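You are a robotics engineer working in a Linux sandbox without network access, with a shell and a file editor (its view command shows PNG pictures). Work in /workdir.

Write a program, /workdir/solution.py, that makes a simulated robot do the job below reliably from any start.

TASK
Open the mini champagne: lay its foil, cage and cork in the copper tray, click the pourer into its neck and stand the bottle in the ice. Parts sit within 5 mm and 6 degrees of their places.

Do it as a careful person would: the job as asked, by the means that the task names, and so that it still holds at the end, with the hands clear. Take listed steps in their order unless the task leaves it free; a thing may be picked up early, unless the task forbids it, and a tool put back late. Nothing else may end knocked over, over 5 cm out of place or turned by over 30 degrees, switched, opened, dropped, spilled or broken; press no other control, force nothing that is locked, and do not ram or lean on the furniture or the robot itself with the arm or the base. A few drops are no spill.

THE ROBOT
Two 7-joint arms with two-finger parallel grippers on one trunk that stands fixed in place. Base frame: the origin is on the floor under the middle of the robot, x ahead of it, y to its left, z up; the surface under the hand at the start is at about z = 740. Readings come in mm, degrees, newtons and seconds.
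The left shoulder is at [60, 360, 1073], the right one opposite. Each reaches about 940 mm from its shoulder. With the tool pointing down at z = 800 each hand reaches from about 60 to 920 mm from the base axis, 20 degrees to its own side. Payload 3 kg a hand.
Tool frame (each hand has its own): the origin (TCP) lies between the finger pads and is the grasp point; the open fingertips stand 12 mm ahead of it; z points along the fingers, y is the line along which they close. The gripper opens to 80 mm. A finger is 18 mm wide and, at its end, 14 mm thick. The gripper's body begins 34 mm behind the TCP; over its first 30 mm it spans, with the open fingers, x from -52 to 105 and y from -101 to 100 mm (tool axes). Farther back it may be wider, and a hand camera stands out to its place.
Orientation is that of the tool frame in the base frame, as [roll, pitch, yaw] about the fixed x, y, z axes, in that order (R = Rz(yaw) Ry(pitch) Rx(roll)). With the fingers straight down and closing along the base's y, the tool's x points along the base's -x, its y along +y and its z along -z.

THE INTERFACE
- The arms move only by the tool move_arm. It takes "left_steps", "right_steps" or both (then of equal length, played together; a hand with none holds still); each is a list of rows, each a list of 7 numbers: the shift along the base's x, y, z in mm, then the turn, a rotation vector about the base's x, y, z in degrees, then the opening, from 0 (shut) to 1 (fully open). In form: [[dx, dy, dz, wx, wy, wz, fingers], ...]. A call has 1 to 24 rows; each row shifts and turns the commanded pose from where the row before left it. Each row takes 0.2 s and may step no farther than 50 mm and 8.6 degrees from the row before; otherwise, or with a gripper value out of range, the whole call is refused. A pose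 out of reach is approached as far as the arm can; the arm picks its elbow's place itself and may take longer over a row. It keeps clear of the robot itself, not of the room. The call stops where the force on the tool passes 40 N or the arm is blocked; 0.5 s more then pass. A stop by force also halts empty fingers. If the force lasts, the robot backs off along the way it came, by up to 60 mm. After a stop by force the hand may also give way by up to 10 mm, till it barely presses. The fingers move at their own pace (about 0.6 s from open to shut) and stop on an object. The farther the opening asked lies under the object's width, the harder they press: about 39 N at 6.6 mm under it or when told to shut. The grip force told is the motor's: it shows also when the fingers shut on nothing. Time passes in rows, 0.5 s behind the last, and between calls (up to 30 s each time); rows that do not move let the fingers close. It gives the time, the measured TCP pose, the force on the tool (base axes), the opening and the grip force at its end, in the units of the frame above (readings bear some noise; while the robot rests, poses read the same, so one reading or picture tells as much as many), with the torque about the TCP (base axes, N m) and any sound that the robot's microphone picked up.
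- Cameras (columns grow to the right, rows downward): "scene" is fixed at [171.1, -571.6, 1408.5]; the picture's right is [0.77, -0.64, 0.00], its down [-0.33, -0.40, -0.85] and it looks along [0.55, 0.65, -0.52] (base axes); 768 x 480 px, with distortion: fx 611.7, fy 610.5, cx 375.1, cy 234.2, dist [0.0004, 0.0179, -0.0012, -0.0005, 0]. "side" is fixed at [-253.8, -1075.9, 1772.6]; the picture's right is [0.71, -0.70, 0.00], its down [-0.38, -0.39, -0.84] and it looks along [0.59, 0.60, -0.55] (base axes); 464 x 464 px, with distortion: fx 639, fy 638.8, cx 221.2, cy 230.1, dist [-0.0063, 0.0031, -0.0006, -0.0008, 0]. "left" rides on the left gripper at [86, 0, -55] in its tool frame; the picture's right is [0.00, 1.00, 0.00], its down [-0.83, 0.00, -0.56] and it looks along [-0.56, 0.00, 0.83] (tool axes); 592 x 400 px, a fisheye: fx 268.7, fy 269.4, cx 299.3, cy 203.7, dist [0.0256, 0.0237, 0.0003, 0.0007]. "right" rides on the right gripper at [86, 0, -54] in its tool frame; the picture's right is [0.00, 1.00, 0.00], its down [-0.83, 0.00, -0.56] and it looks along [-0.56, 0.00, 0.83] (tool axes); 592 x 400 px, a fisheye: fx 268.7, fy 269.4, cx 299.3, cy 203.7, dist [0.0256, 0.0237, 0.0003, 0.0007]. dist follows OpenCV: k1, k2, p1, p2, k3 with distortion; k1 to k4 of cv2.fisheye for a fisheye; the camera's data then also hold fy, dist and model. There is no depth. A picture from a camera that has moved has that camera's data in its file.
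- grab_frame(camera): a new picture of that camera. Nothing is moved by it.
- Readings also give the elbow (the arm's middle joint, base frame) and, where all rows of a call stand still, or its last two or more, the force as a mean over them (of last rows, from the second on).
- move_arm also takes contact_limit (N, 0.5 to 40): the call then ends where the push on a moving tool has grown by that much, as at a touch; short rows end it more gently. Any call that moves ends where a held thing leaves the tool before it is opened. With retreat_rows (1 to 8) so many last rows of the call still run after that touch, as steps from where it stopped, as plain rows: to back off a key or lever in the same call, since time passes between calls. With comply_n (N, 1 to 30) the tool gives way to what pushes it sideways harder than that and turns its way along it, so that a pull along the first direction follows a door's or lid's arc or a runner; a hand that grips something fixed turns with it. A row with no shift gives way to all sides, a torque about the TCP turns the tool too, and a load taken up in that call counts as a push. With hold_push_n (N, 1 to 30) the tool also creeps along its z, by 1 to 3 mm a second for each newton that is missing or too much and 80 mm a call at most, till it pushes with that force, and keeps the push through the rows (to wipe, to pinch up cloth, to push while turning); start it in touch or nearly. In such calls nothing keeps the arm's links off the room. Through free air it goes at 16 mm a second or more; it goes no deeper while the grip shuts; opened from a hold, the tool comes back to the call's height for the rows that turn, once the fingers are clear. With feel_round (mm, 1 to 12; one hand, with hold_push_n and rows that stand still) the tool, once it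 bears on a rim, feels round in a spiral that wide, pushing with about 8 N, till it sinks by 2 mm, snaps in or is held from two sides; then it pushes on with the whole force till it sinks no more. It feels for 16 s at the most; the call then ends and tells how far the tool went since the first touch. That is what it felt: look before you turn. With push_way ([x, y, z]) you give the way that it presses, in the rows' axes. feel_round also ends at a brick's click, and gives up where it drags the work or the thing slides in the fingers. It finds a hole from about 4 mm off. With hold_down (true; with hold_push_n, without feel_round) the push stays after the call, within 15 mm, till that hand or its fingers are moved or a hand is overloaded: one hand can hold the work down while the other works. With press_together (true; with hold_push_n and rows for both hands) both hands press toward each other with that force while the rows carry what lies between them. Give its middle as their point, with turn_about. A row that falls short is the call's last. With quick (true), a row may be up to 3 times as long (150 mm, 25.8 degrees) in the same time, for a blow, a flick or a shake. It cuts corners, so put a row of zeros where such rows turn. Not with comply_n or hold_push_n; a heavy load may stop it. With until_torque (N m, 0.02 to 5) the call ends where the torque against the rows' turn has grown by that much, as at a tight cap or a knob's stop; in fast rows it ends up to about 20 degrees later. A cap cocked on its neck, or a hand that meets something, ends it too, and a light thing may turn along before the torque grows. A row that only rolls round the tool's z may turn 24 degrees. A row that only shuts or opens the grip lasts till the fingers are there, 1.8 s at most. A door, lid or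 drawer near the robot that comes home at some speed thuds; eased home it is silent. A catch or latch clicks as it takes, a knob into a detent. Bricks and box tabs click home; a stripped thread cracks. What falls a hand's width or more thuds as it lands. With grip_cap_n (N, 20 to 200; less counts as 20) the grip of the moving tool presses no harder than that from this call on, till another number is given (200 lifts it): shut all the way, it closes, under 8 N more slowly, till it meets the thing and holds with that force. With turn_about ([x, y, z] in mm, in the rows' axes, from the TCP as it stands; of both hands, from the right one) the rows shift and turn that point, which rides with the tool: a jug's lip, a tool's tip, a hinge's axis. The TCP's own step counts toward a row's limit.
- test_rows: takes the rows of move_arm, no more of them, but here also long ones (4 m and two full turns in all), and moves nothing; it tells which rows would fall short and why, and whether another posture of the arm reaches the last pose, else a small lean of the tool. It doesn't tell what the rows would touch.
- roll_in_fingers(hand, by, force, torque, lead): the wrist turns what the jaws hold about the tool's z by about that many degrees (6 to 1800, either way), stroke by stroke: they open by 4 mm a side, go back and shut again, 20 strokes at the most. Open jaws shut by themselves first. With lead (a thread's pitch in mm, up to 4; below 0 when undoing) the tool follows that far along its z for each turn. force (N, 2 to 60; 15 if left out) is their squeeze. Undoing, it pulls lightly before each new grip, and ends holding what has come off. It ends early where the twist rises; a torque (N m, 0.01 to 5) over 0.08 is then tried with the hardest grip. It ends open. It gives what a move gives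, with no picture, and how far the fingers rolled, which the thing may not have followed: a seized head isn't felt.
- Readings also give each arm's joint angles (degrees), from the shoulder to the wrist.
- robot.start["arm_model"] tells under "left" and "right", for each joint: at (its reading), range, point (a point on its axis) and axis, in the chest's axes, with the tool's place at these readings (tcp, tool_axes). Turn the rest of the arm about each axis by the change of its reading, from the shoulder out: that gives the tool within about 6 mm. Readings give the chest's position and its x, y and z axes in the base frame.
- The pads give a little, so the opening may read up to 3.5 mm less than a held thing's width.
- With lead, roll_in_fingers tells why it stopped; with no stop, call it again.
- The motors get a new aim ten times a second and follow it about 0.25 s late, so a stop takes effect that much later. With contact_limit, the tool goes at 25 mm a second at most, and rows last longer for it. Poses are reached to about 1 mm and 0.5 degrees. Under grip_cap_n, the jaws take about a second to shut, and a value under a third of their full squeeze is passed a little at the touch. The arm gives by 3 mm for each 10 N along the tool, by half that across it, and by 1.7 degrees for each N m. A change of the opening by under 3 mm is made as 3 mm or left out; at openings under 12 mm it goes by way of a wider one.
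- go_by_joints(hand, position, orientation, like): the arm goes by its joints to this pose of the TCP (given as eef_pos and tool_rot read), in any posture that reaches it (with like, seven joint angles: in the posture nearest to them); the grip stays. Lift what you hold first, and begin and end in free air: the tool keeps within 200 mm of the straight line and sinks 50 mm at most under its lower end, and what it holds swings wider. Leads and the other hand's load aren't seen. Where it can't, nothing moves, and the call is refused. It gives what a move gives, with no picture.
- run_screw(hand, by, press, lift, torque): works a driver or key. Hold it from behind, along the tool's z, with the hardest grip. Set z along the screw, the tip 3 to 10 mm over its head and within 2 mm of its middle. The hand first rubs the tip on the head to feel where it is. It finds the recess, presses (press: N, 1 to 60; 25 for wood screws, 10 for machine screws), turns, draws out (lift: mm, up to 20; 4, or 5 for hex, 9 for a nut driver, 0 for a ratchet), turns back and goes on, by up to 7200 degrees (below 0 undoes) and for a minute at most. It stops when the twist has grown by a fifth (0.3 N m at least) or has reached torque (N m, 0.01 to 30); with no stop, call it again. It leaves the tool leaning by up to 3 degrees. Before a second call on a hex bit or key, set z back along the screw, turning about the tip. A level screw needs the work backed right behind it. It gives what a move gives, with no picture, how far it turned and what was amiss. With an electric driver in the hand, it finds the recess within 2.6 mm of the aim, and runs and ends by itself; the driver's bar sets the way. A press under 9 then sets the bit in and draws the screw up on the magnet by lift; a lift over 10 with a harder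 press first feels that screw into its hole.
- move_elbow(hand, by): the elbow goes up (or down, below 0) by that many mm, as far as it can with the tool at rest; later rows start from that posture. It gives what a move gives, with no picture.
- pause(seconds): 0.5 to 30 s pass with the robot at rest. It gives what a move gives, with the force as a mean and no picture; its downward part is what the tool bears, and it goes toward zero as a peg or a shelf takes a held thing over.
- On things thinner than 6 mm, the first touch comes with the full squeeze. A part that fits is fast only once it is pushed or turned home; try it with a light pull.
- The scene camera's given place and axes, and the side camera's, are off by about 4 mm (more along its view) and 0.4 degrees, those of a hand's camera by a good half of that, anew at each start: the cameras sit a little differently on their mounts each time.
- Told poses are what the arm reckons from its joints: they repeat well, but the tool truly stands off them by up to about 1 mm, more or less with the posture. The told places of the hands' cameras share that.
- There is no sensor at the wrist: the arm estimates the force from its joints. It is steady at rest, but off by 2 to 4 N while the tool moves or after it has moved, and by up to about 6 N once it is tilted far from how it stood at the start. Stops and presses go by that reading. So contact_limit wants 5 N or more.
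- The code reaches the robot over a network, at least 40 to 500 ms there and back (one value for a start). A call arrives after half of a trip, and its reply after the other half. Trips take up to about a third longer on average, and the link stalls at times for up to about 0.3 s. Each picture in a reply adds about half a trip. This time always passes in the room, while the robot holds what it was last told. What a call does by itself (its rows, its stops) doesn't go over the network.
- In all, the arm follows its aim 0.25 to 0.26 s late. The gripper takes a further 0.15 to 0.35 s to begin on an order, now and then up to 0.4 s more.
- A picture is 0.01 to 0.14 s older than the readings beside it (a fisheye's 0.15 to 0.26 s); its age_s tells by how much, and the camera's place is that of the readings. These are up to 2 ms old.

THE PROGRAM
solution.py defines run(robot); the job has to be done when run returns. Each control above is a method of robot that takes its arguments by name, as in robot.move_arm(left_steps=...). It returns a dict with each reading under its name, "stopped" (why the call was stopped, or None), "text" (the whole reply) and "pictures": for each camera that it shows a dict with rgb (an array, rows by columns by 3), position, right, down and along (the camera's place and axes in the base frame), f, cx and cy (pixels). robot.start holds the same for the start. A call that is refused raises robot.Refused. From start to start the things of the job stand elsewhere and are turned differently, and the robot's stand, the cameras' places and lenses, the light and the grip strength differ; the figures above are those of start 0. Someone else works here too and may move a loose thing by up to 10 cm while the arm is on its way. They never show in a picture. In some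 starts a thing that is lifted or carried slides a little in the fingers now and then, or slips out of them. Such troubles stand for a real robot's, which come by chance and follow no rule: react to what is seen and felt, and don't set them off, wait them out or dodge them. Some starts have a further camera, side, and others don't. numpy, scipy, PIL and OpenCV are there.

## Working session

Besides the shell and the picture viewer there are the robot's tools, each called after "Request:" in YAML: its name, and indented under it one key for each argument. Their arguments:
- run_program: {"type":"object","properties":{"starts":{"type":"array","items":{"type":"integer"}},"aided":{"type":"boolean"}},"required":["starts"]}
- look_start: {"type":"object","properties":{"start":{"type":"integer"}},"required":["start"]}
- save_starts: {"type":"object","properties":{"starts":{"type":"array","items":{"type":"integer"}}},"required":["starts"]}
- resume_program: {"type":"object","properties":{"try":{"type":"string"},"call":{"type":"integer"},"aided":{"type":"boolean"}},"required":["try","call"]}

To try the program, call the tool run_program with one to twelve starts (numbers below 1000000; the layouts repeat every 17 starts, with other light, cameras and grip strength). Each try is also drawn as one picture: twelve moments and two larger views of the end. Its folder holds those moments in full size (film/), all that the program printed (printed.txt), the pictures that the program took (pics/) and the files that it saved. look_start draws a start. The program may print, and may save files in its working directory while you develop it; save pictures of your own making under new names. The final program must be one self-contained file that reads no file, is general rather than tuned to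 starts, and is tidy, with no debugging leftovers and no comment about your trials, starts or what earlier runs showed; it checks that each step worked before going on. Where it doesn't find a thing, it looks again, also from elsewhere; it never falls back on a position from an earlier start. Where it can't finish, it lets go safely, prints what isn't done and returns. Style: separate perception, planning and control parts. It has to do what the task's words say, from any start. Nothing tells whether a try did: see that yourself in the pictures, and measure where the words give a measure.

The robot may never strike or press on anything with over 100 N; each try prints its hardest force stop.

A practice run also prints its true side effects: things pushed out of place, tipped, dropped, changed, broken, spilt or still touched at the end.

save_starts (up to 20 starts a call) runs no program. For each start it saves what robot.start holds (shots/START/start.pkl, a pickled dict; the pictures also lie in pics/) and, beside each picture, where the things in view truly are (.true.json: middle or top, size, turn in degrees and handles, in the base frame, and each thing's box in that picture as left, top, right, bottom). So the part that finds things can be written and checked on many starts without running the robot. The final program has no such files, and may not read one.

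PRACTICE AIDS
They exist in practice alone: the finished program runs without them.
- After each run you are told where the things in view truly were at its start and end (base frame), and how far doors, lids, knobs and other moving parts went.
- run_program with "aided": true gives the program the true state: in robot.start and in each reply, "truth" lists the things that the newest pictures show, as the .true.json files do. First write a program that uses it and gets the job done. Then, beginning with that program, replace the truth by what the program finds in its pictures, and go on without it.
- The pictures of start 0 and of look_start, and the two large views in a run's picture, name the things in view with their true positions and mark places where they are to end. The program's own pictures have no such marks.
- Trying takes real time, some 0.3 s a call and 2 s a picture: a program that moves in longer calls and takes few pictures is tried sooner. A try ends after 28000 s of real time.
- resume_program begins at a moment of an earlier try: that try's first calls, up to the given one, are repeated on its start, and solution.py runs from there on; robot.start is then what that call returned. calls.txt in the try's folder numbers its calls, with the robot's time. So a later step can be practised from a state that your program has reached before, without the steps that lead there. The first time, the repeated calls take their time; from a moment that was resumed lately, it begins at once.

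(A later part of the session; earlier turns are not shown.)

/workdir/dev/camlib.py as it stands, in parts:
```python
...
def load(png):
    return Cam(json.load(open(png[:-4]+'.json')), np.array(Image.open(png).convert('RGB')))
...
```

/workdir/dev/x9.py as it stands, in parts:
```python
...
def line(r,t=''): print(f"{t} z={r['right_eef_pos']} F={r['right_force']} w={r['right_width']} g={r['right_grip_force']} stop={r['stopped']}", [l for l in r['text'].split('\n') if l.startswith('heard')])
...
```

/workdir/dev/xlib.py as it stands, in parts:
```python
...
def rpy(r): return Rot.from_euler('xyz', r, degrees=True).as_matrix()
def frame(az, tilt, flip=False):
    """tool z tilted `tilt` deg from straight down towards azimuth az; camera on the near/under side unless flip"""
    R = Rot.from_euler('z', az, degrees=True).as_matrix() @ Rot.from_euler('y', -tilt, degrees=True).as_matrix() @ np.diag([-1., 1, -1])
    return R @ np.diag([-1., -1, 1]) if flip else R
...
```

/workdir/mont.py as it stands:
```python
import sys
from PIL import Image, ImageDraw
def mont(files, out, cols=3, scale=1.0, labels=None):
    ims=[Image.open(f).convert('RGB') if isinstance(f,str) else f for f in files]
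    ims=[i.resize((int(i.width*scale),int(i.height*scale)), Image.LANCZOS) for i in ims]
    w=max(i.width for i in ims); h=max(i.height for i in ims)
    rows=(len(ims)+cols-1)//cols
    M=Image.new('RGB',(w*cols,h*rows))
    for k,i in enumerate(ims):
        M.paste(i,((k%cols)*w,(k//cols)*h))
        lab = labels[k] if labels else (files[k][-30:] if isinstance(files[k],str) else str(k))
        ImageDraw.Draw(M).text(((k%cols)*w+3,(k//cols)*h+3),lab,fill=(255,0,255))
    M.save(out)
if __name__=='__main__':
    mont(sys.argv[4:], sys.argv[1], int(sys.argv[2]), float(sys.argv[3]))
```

```bash
cd /workdir; head -48 runs/015_start2/printed.txt | cut -c1-240;  python3 mont.py view/a.png 4 0.8 runs/015_start2/pics/0[0-9][1-9]_right.png
```

```text
grip z=[603.4, 144.4, 946.3] F=[-0.3, -0.2, 0.2] w=34.0 g=17.1 stop=None []
 z=[604.0, 144.7, 971.2] F=[-1.8, 0.0, -1.2] w=34.0 g=17.1 stop=None ['heard: pop']
t=24.7 stop=stopped in row 9 (right hand): the force on the tool changed by as much as was asked; the commanded pose now lies on the row's line, as far along as the tool got
   r p=[616.9, -328.9, 778.9] r=[-179.9, 0.1, -149.9] F=[-2.6, 2.1, -0.9] M=[-0.26, -0.29, -0.02] w=34.0 g=16.7 q=[-1.0, 31.4, 3.8, 124.1, -4.8, 24.6, -23.5]
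down z=[616.9, -328.9, 778.9] F=[-2.6, 2.1, -0.9] w=34.0 g=16.7 stop=stopped in row 9 (right hand): the force on the tool changed by as much as was asked; the commanded pose now lies on the row's line, as far along as the tool got []
   T {'name': 'mini champagne bottle', 'centre': [604.0, 145.0, 835.0], 'size': [56.0, 56.0, 190.0], 'yaw': 37.0, 'tilt': 0, 'foot_top_z': [740.0, 930.0]}
   T {'name': 'gold foil', 'centre': [617.0, -329.0, 761.0], 'size': [36.0, 36.0, 42.0], 'yaw': 38.0, 'tilt': 0, 'foot_top_z': [740.0, 782.0]}
   T {'name': 'copper pourer', 'centre': [585.0, -40.0, 777.0], 'size': [27.0, 27.0, 68.0], 'yaw': -90.0, 'tilt': 0, 'foot_top_z': [743.0, 811.0]}
   T {'name': 'flute foot', 'centre': [840.0, -555.0, 756.0], 'size': [57.0, 57.0, 32.0], 'yaw': -90.0, 'tilt': 0, 'foot_top_z': [740.0, 772.0]}
   T {'name': 'flute foot', 'centre': [797.0, -633.0, 756.0], 'size': [57.0, 57.0, 32.0], 'yaw': -90.0, 'tilt': 0, 'foot_top_z': [740.0, 772.0]}
   T {'name': 'flute foot', 'centre': [888.0, -630.0, 756.0], 'size': [57.0, 57.0, 32.0], 'yaw': -90.0, 'tilt': 0, 'foot_top_z': [740.0, 772.0]}
grip z=[603.0, 144.3, 944.2] F=[-0.8, -0.3, -1.8] w=29.0 g=18.0 stop=None []
 z=[603.7, 144.0, 968.6] F=[-1.8, 0.2, -0.8] w=29.0 g=17.9 stop=None ['heard: pop']
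t=46.2 stop=stopped in row 8 (right hand): the force on the tool changed by as much as was asked; the commanded pose now lies on the row's line, as far along as the tool got
   r p=[596.9, -390.1, 772.5] r=[-179.9, 0.0, -149.9] F=[-1.7, -1.6, 1.3] M=[0.13, -0.11, 0.06] w=29.0 g=17.3 q=[-4.4, 30.1, 1.0, 128.0, -1.6, 21.8, -32.2]
down z=[596.9, -390.1, 772.5] F=[-1.7, -1.6, 1.3] w=29.0 g=17.3 stop=stopped in row 8 (right hand): the force on the tool changed by as much as was asked; the commanded pose now lies on the row's line, as far along as the tool got []
   T {'name': 'wire cage', 'centre': [597.0, -390.0, 757.0], 'size': [33.0, 31.0, 35.0], 'yaw': 38.0, 'tilt': 0, 'foot_top_z': [740.0, 775.0]}
cork z=[603.0, 148.1, 938.7] F=[0.0, -0.5, -0.5] w=25.5 g=30.1 stop=None []
   T {'name': 'small cork', 'centre': [604.0, 145.0, 931.0], 'size': [26.0, 26.0, 34.0], 'yaw': 37.0, 'tilt': 0, 'foot_top_z': [914.0, 948.0]}
 z=[603.2, 148.2, 962.8] F=[-1.5, 1.6, -0.6] w=25.2 g=30.0 stop=None ['heard: pop']
   T {'name': 'small cork', 'centre': [603.0, 145.0, 1006.0], 'size': [26.0, 26.0, 34.0], 'yaw': 37.0, 'tilt': 0, 'foot_top_z': [989.0, 1023.0]}
down z=[599.8, -190.0, 755.5] F=[0.3, 1.4, 0.2] w=25.2 g=29.7 stop=None []
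   T {'name': 'small cork', 'centre': [601.0, -198.0, 759.0], 'size': [26.0, 26.0, 34.0], 'yaw': 11.0, 'tilt': 90, 'foot_top_z': [741.0, 776.0]}
   T {'name': 'small cork', 'centre': [598.0, -202.0, 752.0], 'size': [26.0, 26.0, 34.0], 'yaw': 13.0, 'tilt': 76, 'foot_top_z': [733.0, 770.0]}
   T {'name': 'small cork', 'centre': [598.0, -202.0, 752.0], 'size': [26.0, 26.0, 34.0], 'yaw': 13.0, 'tilt': 76, 'foot_top_z': [733.0, 770.0]}
{'name': 'small cork', 'centre': [598.0, -202.0, 752.0], 'size': [26.0, 26.0, 34.0], 'yaw': 13.0, 'tilt': 76, 'foot_top_z': [733.0, 770.0]}
shank z=[604.2, -215.4, 770.8] F=[-7.2, 3.9, 32.2] w=0.0 g=21.5 stop=None []
   T {'name': 'small cork', 'centre': [602.0, -201.0, 752.0], 'size': [26.0, 26.0, 34.0], 'yaw': 16.0, 'tilt': 77, 'foot_top_z': [731.0, 773.0]}
   T {'name': 'small cork', 'centre': [600.0, -201.0, 752.0], 'size': [26.0, 26.0, 34.0], 'yaw': 15.0, 'tilt': 76, 'foot_top_z': [732.0, 771.0]}
t=85.6 stop=stopped in row 5 (right hand): the force on the tool changed by as much as was asked; the commanded pose now lies on the row's line, as far along as the tool got
   r p=[599.1, -189.7, 778.5] r=[179.8, -60.0, -79.7] F=[-1.0, -0.5, 2.9] M=[0.12, -0.07, 0.16] w=0.0 g=21.3 q=[30.8, 46.7, 2.2, 101.3, -56.9, 76.6, -29.9]
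down z=[599.1, -189.7, 778.5] F=[-1.0, -0.5, 2.9] w=0.0 g=21.3 stop=stopped in row 5 (right hand): the force on the tool changed by as much as was asked; the commanded pose now lies on the row's line, as far along as the tool got []
   T {'name': 'small cork', 'centre': [599.0, -199.0, 752.0], 'size': [26.0, 26.0, 34.0], 'yaw': 12.0, 'tilt': 90, 'foot_top_z': [737.0, 768.0]}
pourer z=[584.5, -39.7, 780.8] F=[-0.1, -1.0, -1.5] w=25.8 g=29.9 stop=None []
in z=[604.2, 144.5, 956.1] F=[-1.8, -0.6, -0.3] w=25.8 g=30.2 stop=None []
push z=[604.7, 145.1, 951.5] F=[-4.4, -1.1, 11.5] w=25.8 g=30.2 stop=None []
 z=[604.2, 144.6, 951.5] F=[-5.9, -0.6, 3.0] w=25.8 g=29.8 stop=None []
   T {'name': 'copper pourer', 'centre': [604.0, 145.0, 947.0], 'size': [27.0, 27.0, 68.0], 'yaw': -90.0, 'tilt': 0, 'foot_top_z': [913.0, 981.0]}
   T {'name': 'mini champagne bottle', 'centre': [603.0, 145.0, 835.0], 'size': [56.0, 56.0, 190.0], 'yaw': 37.0, 'tilt': 0, 'foot_top_z': [740.0, 930.0]}
neck z=[603.9, 144.6, 915.8] F=[-1.0, 0.0, -1.9] w=63.8 g=0.0 stop=None []
 z=[603.8, 144.7, 915.8] F=[-1.8, 0.2, -2.4] w=27.5 g=29.9 stop=None []
 z=[603.7, 143.8, 934.9] F=[-1.1, 3.5, -6.3] w=27.5 g=29.8 stop=None []
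hang z=[603.6, 144.0, 934.9] F=[-1.2, 3.4, -6.2] w=27.5 g=30.3 stop=None []
   T {'name': 'mini champagne bottle', 'centre': [603.0, 144.0, 854.0], 'size': [56.0, 56.0, 190.0], 'yaw': 37.0, 'tilt': 0, 'foot_top_z': [759.0, 950.0]}
   T {'name': 'mini champagne bottle', 'centre': [732.0, -40.0, 948.0], 'size': [56.0, 56.0, 190.0], 'yaw': 17.0, 'tilt': 0, 'foot_top_z': [852.0, 1043.0]}
   T {'name': 'bottle leaflet', 'centre': [1059.0, -43.0, 873.0], 'size': [420.0, 193.0, 265.0], 'yaw': -92.0, 'tilt': 0, 'foot_top_z': [740.0, 1005.0]}
```

View /workdir/view/a.png

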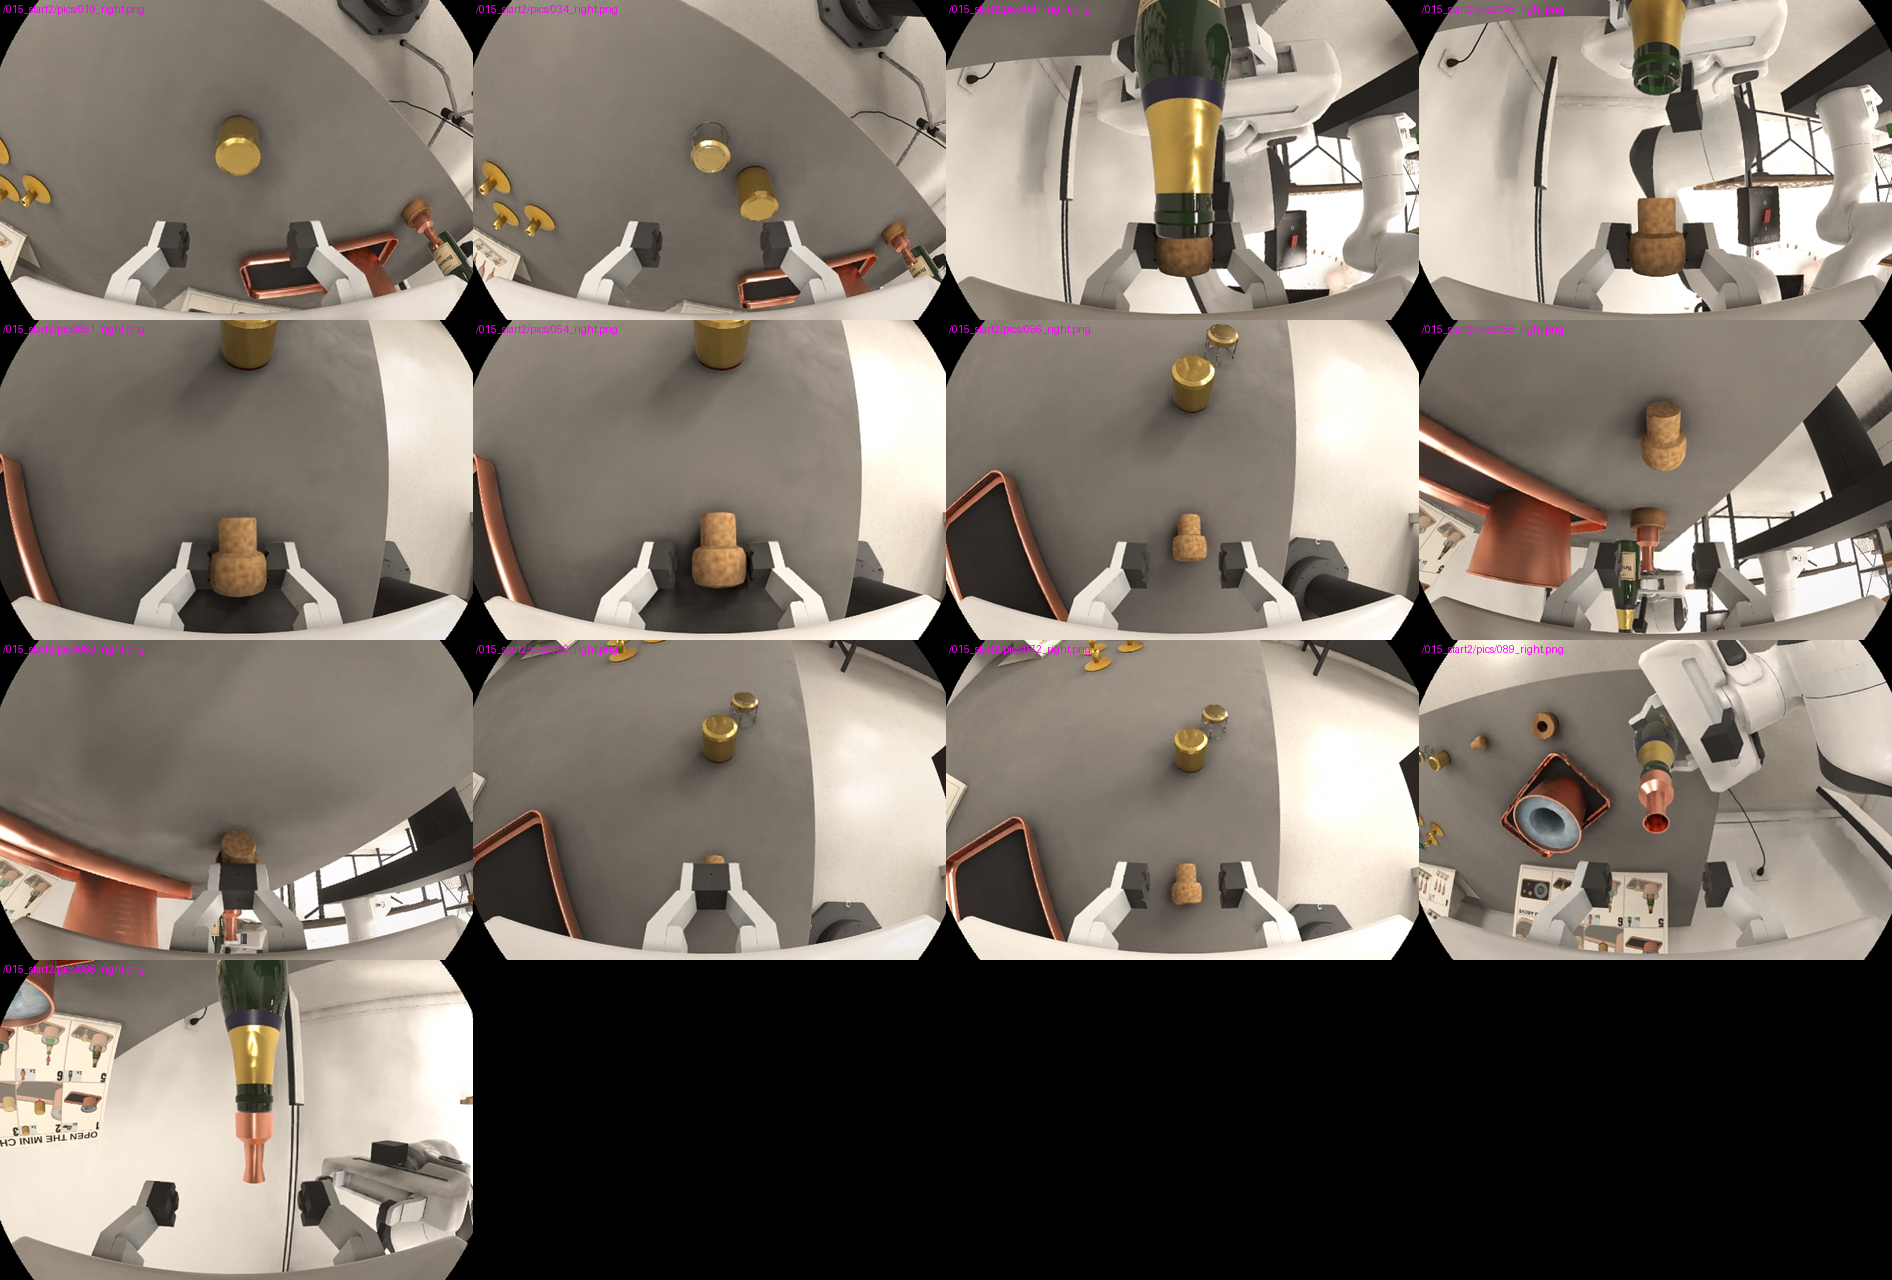

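Request:
save_starts:
  starts: [17,18,19,20,21,22,23,24,25,26,27,28,29,30,31,32,33,34,35,36]

```text
shots/17: start.pkl, pics/000_scene.true.json, pics/000_right.true.json, pics/000_left.true.json, pics/000_side.true.json
shots/18: start.pkl, pics/000_scene.true.json, pics/000_right.true.json, pics/000_left.true.json, pics/000_side.true.json
shots/19: start.pkl, pics/000_scene.true.json, pics/000_right.true.json, pics/000_left.true.json, pics/000_side.true.json
shots/20: start.pkl, pics/000_scene.true.json, pics/000_right.true.json, pics/000_left.true.json, pics/000_side.true.json
shots/21: start.pkl, pics/000_scene.true.json, pics/000_right.true.json, pics/000_left.true.json, pics/000_side.true.json
shots/22: start.pkl, pics/000_scene.true.json, pics/000_right.true.json, pics/000_left.true.json, pics/000_side.true.json
shots/23: start.pkl, pics/000_scene.true.json, pics/000_right.true.json, pics/000_left.true.json, pics/000_side.true.json
shots/24: start.pkl, pics/000_scene.true.json, pics/000_right.true.json, pics/000_left.true.json, pics/000_side.true.json
shots/25: start.pkl, pics/000_scene.true.json, pics/000_right.true.json, pics/000_left.true.json, pics/000_side.true.json
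shots/26: start.pkl, pics/000_scene.true.json, pics/000_right.true.json, pics/000_left.true.json, pics/000_side.true.json
shots/27: start.pkl, pics/000_scene.true.json, pics/000_right.true.json, pics/000_left.true.json, pics/000_side.true.json
shots/28: start.pkl, pics/000_scene.true.json, pics/000_right.true.json, pics/000_left.true.json, pics/000_side.true.json
shots/29: start.pkl, pics/000_scene.true.json, pics/000_right.true.json, pics/000_left.true.json, pics/000_side.true.json
shots/30: start.pkl, pics/000_scene.true.json, pics/000_right.true.json, pics/000_left.true.json, pics/000_side.true.json
shots/31: start.pkl, pics/000_scene.true.json, pics/000_right.true.json, pics/000_left.true.json, pics/000_side.true.json
shots/32: start.pkl, pics/000_scene.true.json, pics/000_right.true.json, pics/000_left.true.json, pics/000_side.true.json
shots/33: start.pkl, pics/000_scene.true.json, pics/000_right.true.json, pics/000_left.true.json, pics/000_side.true.json
shots/34: start.pkl, pics/000_scene.true.json, pics/000_right.true.json, pics/000_left.true.json, pics/000_side.true.json
shots/35: start.pkl, pics/000_scene.true.json, pics/000_right.true.json, pics/000_left.true.json, pics/000_side.true.json
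shots/36: start.pkl, pics/000_scene.true.json, pics/000_right.true.json, pics/000_left.true.json, pics/000_side.true.json
```

Request:
save_starts:
  starts: [37,38,39,40,41,42,43,44,45,46,47,48,49,50,51,52,53,54,55,56]

```text
shots/37: start.pkl, pics/000_scene.true.json, pics/000_right.true.json, pics/000_left.true.json, pics/000_side.true.json
shots/38: start.pkl, pics/000_scene.true.json, pics/000_right.true.json, pics/000_left.true.json, pics/000_side.true.json
shots/39: start.pkl, pics/000_scene.true.json, pics/000_right.true.json, pics/000_left.true.json, pics/000_side.true.json
shots/40: start.pkl, pics/000_scene.true.json, pics/000_right.true.json, pics/000_left.true.json, pics/000_side.true.json
shots/41: start.pkl, pics/000_scene.true.json, pics/000_right.true.json, pics/000_left.true.json, pics/000_side.true.json
shots/42: start.pkl, pics/000_scene.true.json, pics/000_right.true.json, pics/000_left.true.json, pics/000_side.true.json
shots/43: start.pkl, pics/000_scene.true.json, pics/000_right.true.json, pics/000_left.true.json, pics/000_side.true.json
shots/44: start.pkl, pics/000_scene.true.json, pics/000_right.true.json, pics/000_left.true.json, pics/000_side.true.json
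shots/45: start.pkl, pics/000_scene.true.json, pics/000_right.true.json, pics/000_left.true.json, pics/000_side.true.json
shots/46: start.pkl, pics/000_scene.true.json, pics/000_right.true.json, pics/000_left.true.json, pics/000_side.true.json
shots/47: start.pkl, pics/000_scene.true.json, pics/000_right.true.json, pics/000_left.true.json, pics/000_side.true.json
shots/48: start.pkl, pics/000_scene.true.json, pics/000_right.true.json, pics/000_left.true.json, pics/000_side.true.json
shots/49: start.pkl, pics/000_scene.true.json, pics/000_right.true.json, pics/000_left.true.json, pics/000_side.true.json
shots/50: start.pkl, pics/000_scene.true.json, pics/000_right.true.json, pics/000_left.true.json, pics/000_side.true.json
shots/51: start.pkl, pics/000_scene.true.json, pics/000_right.true.json, pics/000_left.true.json, pics/000_side.true.json
shots/52: start.pkl, pics/000_scene.true.json, pics/000_right.true.json, pics/000_left.true.json, pics/000_side.true.json
shots/53: start.pkl, pics/000_scene.true.json, pics/000_right.true.json, pics/000_left.true.json, pics/000_side.true.json
shots/54: start.pkl, pics/000_scene.true.json, pics/000_right.true.json, pics/000_left.true.json, pics/000_side.true.json
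shots/55: start.pkl, pics/000_scene.true.json, pics/000_right.true.json, pics/000_left.true.json, pics/000_side.true.json
shots/56: start.pkl, pics/000_scene.true.json, pics/000_right.true.json, pics/000_left.true.json, pics/000_side.true.json
```

Request:
save_starts:
  starts: [57,58,59,60,61,62,63,64,65,66,67,68,69,70,71,72,73,74,75,76]

```text
shots/57: start.pkl, pics/000_scene.true.json, pics/000_right.true.json, pics/000_left.true.json, pics/000_side.true.json
shots/58: start.pkl, pics/000_scene.true.json, pics/000_right.true.json, pics/000_left.true.json, pics/000_side.true.json
shots/59: start.pkl, pics/000_scene.true.json, pics/000_right.true.json, pics/000_left.true.json, pics/000_side.true.json
shots/60: start.pkl, pics/000_scene.true.json, pics/000_right.true.json, pics/000_left.true.json, pics/000_side.true.json
shots/61: start.pkl, pics/000_scene.true.json, pics/000_right.true.json, pics/000_left.true.json, pics/000_side.true.json
shots/62: start.pkl, pics/000_scene.true.json, pics/000_right.true.json, pics/000_left.true.json, pics/000_side.true.json
shots/63: start.pkl, pics/000_scene.true.json, pics/000_right.true.json, pics/000_left.true.json, pics/000_side.true.json
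shots/64: start.pkl, pics/000_scene.true.json, pics/000_right.true.json, pics/000_left.true.json, pics/000_side.true.json
shots/65: start.pkl, pics/000_scene.true.json, pics/000_right.true.json, pics/000_left.true.json, pics/000_side.true.json
shots/66: start.pkl, pics/000_scene.true.json, pics/000_right.true.json, pics/000_left.true.json, pics/000_side.true.json
shots/67: start.pkl, pics/000_scene.true.json, pics/000_right.true.json, pics/000_left.true.json, pics/000_side.true.json
shots/68: start.pkl, pics/000_scene.true.json, pics/000_right.true.json, pics/000_left.true.json, pics/000_side.true.json
shots/69: start.pkl, pics/000_scene.true.json, pics/000_right.true.json, pics/000_left.true.json, pics/000_side.true.json
shots/70: start.pkl, pics/000_scene.true.json, pics/000_right.true.json, pics/000_left.true.json, pics/000_side.true.json
shots/71: start.pkl, pics/000_scene.true.json, pics/000_right.true.json, pics/000_left.true.json, pics/000_side.true.json
shots/72: start.pkl, pics/000_scene.true.json, pics/000_right.true.json, pics/000_left.true.json, pics/000_side.true.json
shots/73: start.pkl, pics/000_scene.true.json, pics/000_right.true.json, pics/000_left.true.json, pics/000_side.true.json
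shots/74: start.pkl, pics/000_scene.true.json, pics/000_right.true.json, pics/000_left.true.json, pics/000_side.true.json
shots/75: start.pkl, pics/000_scene.true.json, pics/000_right.true.json, pics/000_left.true.json, pics/000_side.true.json
shots/76: start.pkl, pics/000_scene.true.json, pics/000_right.true.json, pics/000_left.true.json, pics/000_side.true.json
```

```bash
cd /workdir/dev; cat > mount.py <<'E'
from camlib import *
from xlib import rpy
import sys; sys.path.insert(0,'..'); from mont import mont
np.set_printoptions(precision=2,suppress=True,linewidth=200)
ims=[]
for s in list(range(0,77,4)):
    st=pickle.load(open(f'../shots/{s}/start.pkl','rb'))
    for h in ('right',):
        d=st['pictures'][h]; R=rpy(st[h+'_tool_rot']); p=np.array(st[h+'_eef_pos'])
        print(s,h,(np.array(d['position'])-p)@R, np.array(d['along'])@R, np.array(d['right'])@R,d['rgb'].shape,d['f'],d['cx'],d['cy'],st[h+'_width'],p, np.array(st['right_joint angles']))
        ims.append(Image.fromarray(d['rgb']))
mont(ims,'../view/a.png',4,.8)
E
python3 mount.py
```

```text
0 right [ 85.2   -0.65 -54.3 ] [-0.56 -0.    0.83] [0. 1. 0.] (400, 592, 3) 268.7 299.3 203.7 79.9 [ 553.1 -212.5 1104.4] [ 10.7  -7.1   5.8 121.7   0.7  65.3  16.2]
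4 right [ 85.59  -0.6  -54.15] [-0.56 -0.    0.83] [0. 1. 0.] (400, 592, 3) 268.7 299.3 203.7 80.0 [ 501.9 -154.5 1132.8] [ 16.6 -12.8   7.7 123.5   1.8  69.2  23.5]
8 right [ 85.2   0.2 -54.3] [-0.56  0.    0.83] [ 0.  1. -0.] (400, 592, 3) 268.7 299.3 203.7 80.0 [ 530.4 -280.5 1100.1] [  5.  -13.4   4.3 129.1   1.1  64.3   8.7]
12 right [ 85.8   -0.95 -54.5 ] [-0.56  0.    0.83] [-0.  1. -0.] (400, 592, 3) 268.7 299.3 203.7 79.9 [ 502.4 -321.  1208.1] [ -0.3 -21.1   4.4 120.5   1.6  80.5   3.6]
16 right [ 85.3    0.35 -54.7 ] [-0.56  0.    0.83] [ 0.  1. -0.] (400, 592, 3) 268.7 299.3 203.7 80.1 [ 601.1 -298.8 1198.8] [  4.9  -3.3   1.5 103.6   0.   79.7   6.4]
20 right [ 84.9   -0.3  -54.55] [-0.56 -0.    0.83] [0. 1. 0.] (400, 592, 3) 268.7 299.3 203.7 80.1 [ 593.  -281.8 1199.4] [  5.6  -4.4   2.6 104.8   0.2  79.5   8.2]
24 right [ 85.7  -0.5 -54.2] [-0.56 -0.    0.83] [-0.  1.  0.] (400, 592, 3) 268.7 299.3 203.7 79.9 [ 486.7 -278.4 1160.8] [  4.9 -22.7   5.1 128.9   2.1  73.7   9. ]
28 right [ 85.9  -0.7 -54.3] [-0.56 -0.    0.83] [0. 1. 0.] (400, 592, 3) 268.7 299.3 203.7 79.9 [ 617.8 -174.6 1123.6] [ 13.7   5.1   4.8 104.3  -0.5  70.6  18.7]
32 right [ 86.4  -0.6 -54.3] [-0.56 -0.    0.83] [0. 1. 0.] (400, 592, 3) 268.7 299.3 203.7 80.0 [ 569.8 -228.6 1167.3] [  9.4  -6.5   4.8 111.8   0.6  74.7  14. ]
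36 right [ 86.8   0.2 -54.1] [-0.56 -0.    0.83] [-0.  1.  0.] (400, 592, 3) 268.7 299.3 203.7 80.0 [ 631.8 -252.1 1170.6] [ 6.4  3.4  4.4 99.5 -0.3 77.1 10.9]
40 right [ 86.   -0.4 -54.4] [-0.56 -0.    0.83] [0. 1. 0.] (400, 592, 3) 268.7 299.3 203.7 80.1 [ 601.8 -271.5 1193.4] [  5.8  -2.6   3.4 103.5   0.1  79.    9.2]
44 right [ 85.8    0.45 -54.5 ] [-0.56  0.    0.83] [ 0.  1. -0.] (400, 592, 3) 268.7 299.3 203.7 80.0 [ 485.9 -174.9 1142.3] [ 13.9 -17.1   8.6 126.3   2.7  70.7  21.3]
48 right [ 86.2   0.2 -54.7] [-0.56 -0.    0.83] [0. 1. 0.] (400, 592, 3) 268.7 299.3 203.7 80.0 [ 572.9 -250.2 1119.6] [  7.   -5.9   4.9 118.1   0.6  67.8  11.7]
52 right [ 86.2   -0.15 -54.45] [-0.56 -0.    0.83] [0. 1. 0.] (400, 592, 3) 268.7 299.3 203.7 80.1 [ 477.2 -252.8 1115.8] [  6.5 -22.3   7.1 135.1   3.   67.2  12. ]
56 right [ 85.    0.2 -54.3] [-0.56  0.    0.83] [ 0.  1. -0.] (400, 592, 3) 268.7 299.3 203.7 79.9 [ 583.3 -290.7 1123. ] [  4.9  -5.4   2.5 117.1   0.2  68.3   7.3]
60 right [ 86.5  -0.1 -54.5] [-0.56  0.    0.83] [ 0.  1. -0.] (400, 592, 3) 268.7 299.3 203.7 79.9 [ 598.2 -228.4 1180.5] [  8.8  -1.7   4.9 104.3   0.2  77.3  13.6]
64 right [ 85.1   -0.95 -54.6 ] [-0.56  0.    0.83] [ 0.  1. -0.] (400, 592, 3) 268.7 299.3 203.7 79.9 [ 535.3 -295.1 1179.3] [  3.2 -14.8   4.1 118.8   1.1  76.    6.9]
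68 right [ 86.2   0.2 -54.5] [-0.56  0.    0.83] [-0.  1. -0.] (400, 592, 3) 268.7 299.3 203.7 80.1 [ 610.9 -301.6 1173.2] [  5.2  -1.6   0.8 105.4   0.   76.3   6.1]
72 right [ 85.9  -0.7 -54.5] [-0.56  0.    0.83] [0. 1. 0.] (400, 592, 3) 268.7 299.3 203.7 80.0 [ 549.  -224.  1157.5] [  9.8  -9.7   5.3 116.7   1.   73.   14.7]
76 right [ 84.9   0.2 -54.2] [-0.56  0.    0.83] [-0.  1. -0.] (400, 592, 3) 268.7 299.3 203.7 79.9 [ 504.3 -266.1 1109.1] [  6.7 -17.8   4.8 132.1   1.6  65.7  10.6]
```

View /workdir/view/a.png

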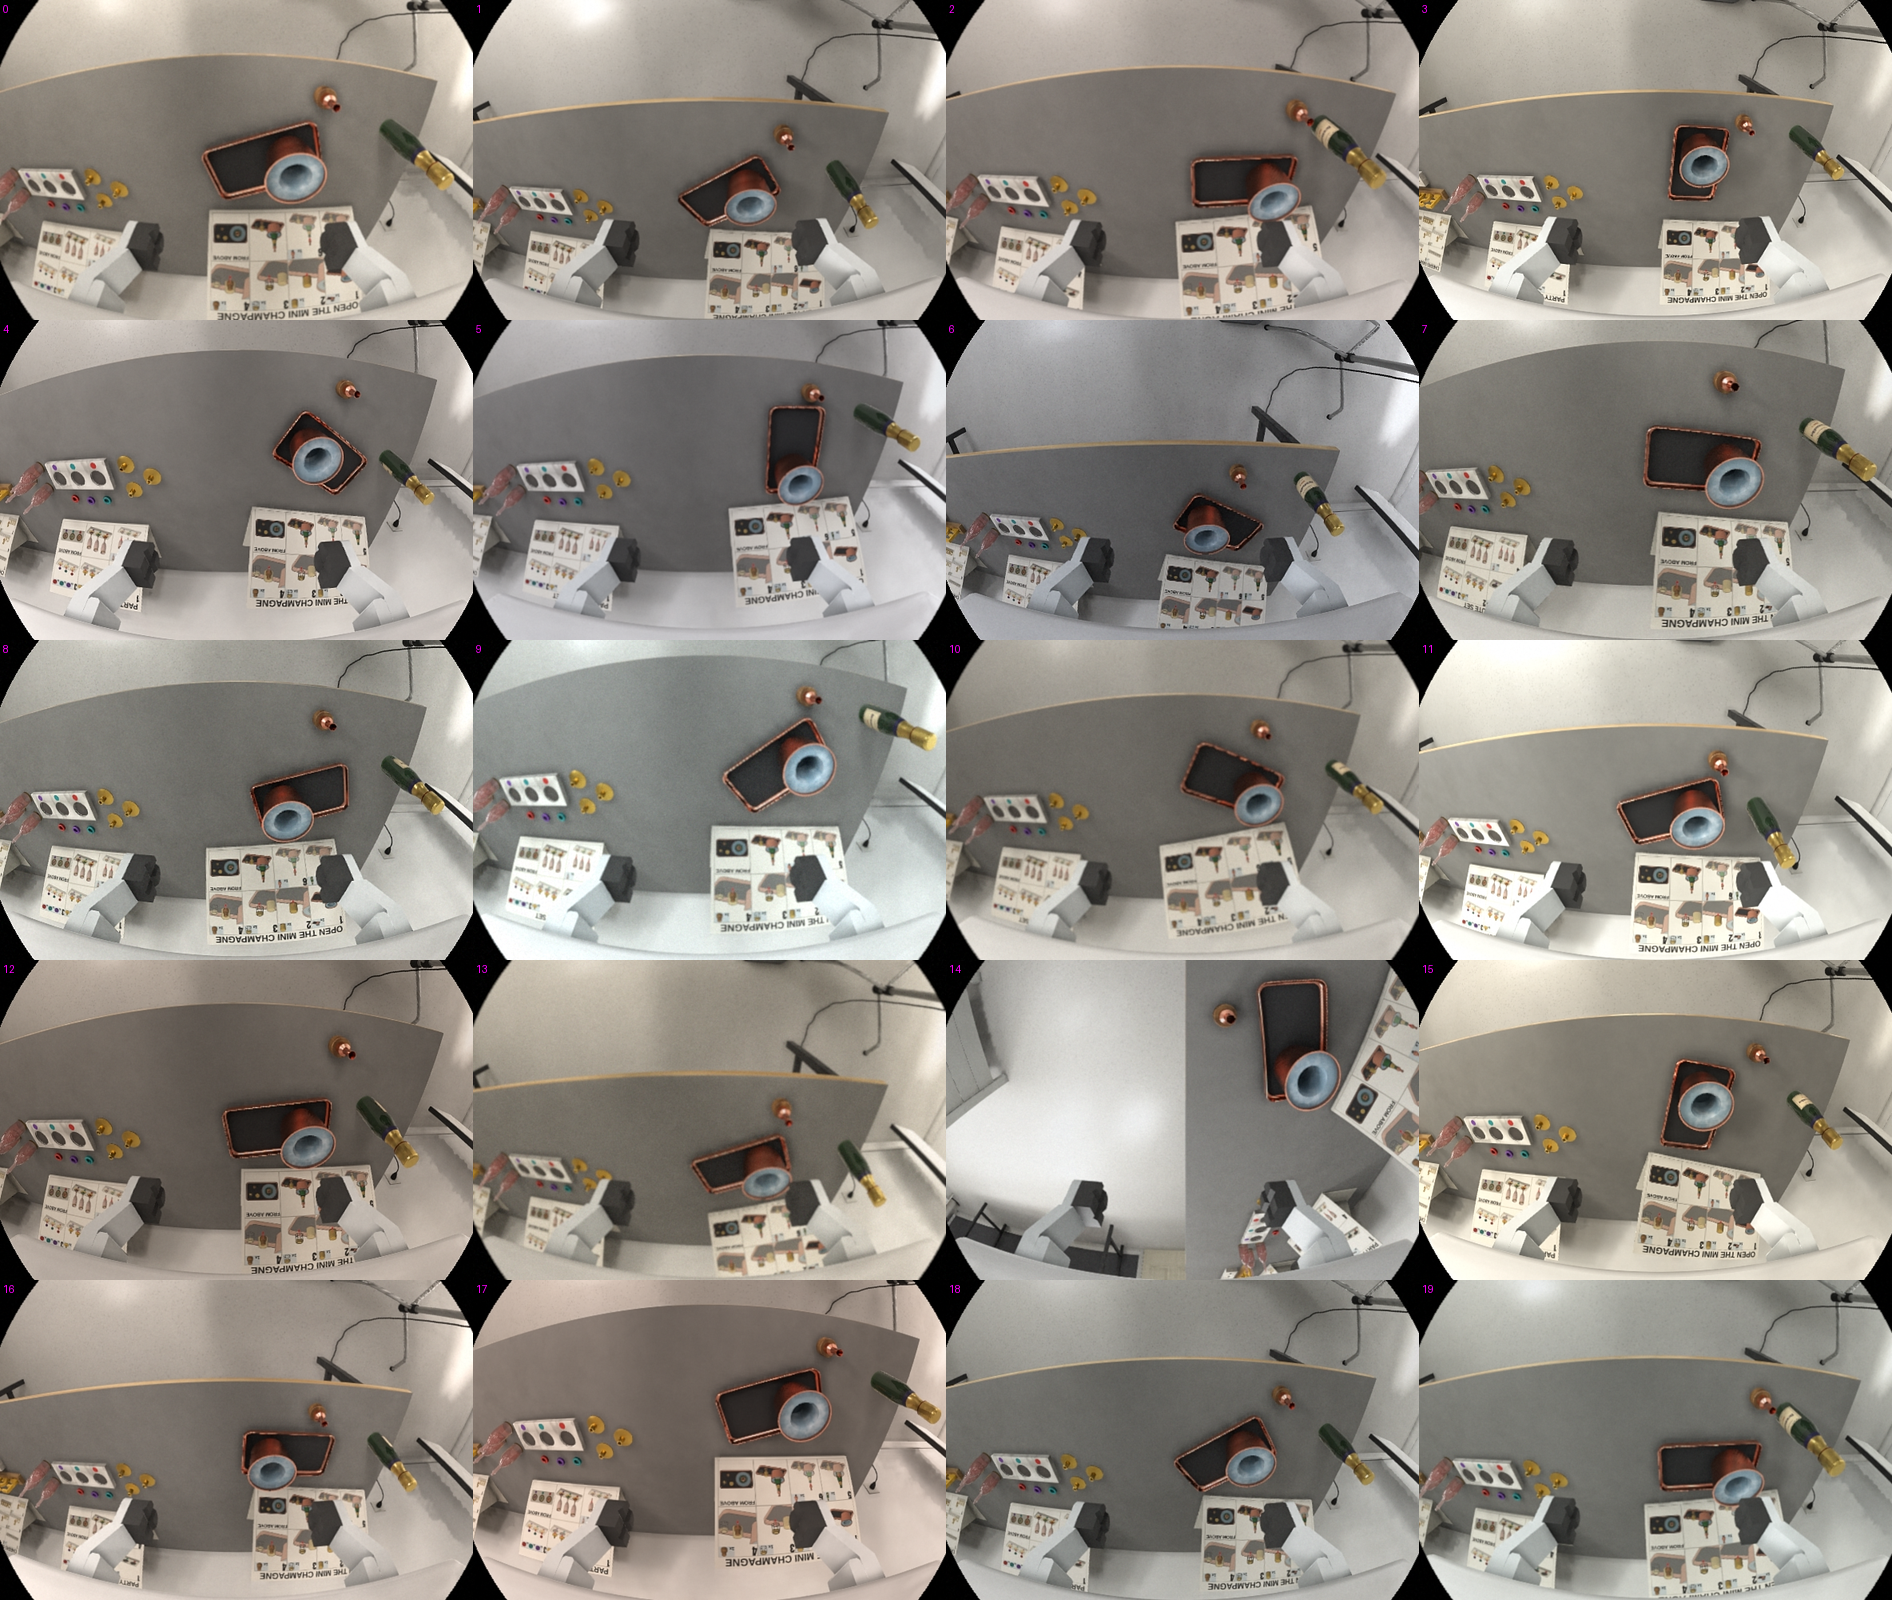

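```bash
cd /workdir/dev; cat > fing.py <<'E'
from camlib import *
from xlib import rpy
import sys; sys.path.insert(0,'..'); from mont import mont
np.set_printoptions(precision=2,suppress=True,linewidth=200)
ims=[]
for s in (1,2,3,4,6,7):
    st=pickle.load(open(f'../shots/{s}/start.pkl','rb'))
    for h in ('right','left'):
        d=st['pictures'][h]; R=rpy(st[h+'_tool_rot']); p=np.array(st[h+'_eef_pos'])
        print(s,h,(np.array(d['position'])-p)@R, (np.array(d['along'])@R*1000), np.array(d['right'])@R*1000, d['along'])
        im=cv2.resize(d['rgb'][255:385,90:510],None,fx=2.2,fy=2.2,interpolation=cv2.INTER_CUBIC)
        for x in (200,400): cv2.line(im,(int((x-90)*2.2),0),(int((x-90)*2.2),300),(255,0,0),1)
        cv2.line(im,(0,int(20*2.2)),(1000,int(20*2.2)),(255,0,0),1)
        ims.append(Image.fromarray(im))
mont(ims,'../view/a.png',2)
E
python3 fing.py
```

```text
1 right [ 86.4  -0.2 -54.4] [-563.9   -0.7  825.9] [  -0.6 1000.     0.4] [ 0.56 -0.   -0.83]
1 left [ 85.1   0.6 -54.9] [-563.4   -0.3  826.2] [  -0.3 1000.     0.2] [ 0.56 -0.   -0.83]
2 right [ 85.6   0.5 -54.3] [-563.9   -0.3  825.9] [  -0.6 1000.    -0.1] [ 0.56 -0.   -0.83]
2 left [ 85.69  -0.95 -54.85] [-564.34    0.38  825.52] [  -0.05 1000.     -0.5 ] [ 0.56 -0.   -0.83]
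3 right [ 85.9   0.3 -54.5] [-562.5    0.7  826.8] [  -0.  1000.    -0.9] [ 0.56  0.   -0.83]
3 left [ 85.3    0.15 -55.2 ] [-562.3     0.42  827.  ] [  -0.45 1000.     -0.8 ] [ 0.56  0.   -0.83]
4 right [ 85.59  -0.6  -54.15] [-561.64   -0.6   827.42] [   1.9 1000.     2. ] [ 0.56 -0.   -0.83]
4 left [ 86.2    0.8  -55.25] [-560.95   -0.7   827.82] [   2.2 1000.     2.3] [ 0.56 -0.   -0.83]
6 right [ 85.91  -0.65 -54.65] [-561.06    1.12  827.78] [   1.15 1000.     -0.5 ] [ 0.56  0.   -0.83]
6 left [ 85.7    0.95 -55.25] [-560.86    2.26  827.88] [   1.65 1000.     -1.65] [ 0.56  0.   -0.83]
7 right [ 84.91   0.2  -54.15] [-562.36    0.5   826.88] [  -0.3 1000.    -0.9] [ 0.56  0.   -0.83]
7 left [ 86.2  -0.6 -54.8] [-563.     0.9  826.5] [   0.8 1000.    -0.5] [ 0.56  0.   -0.83]
```

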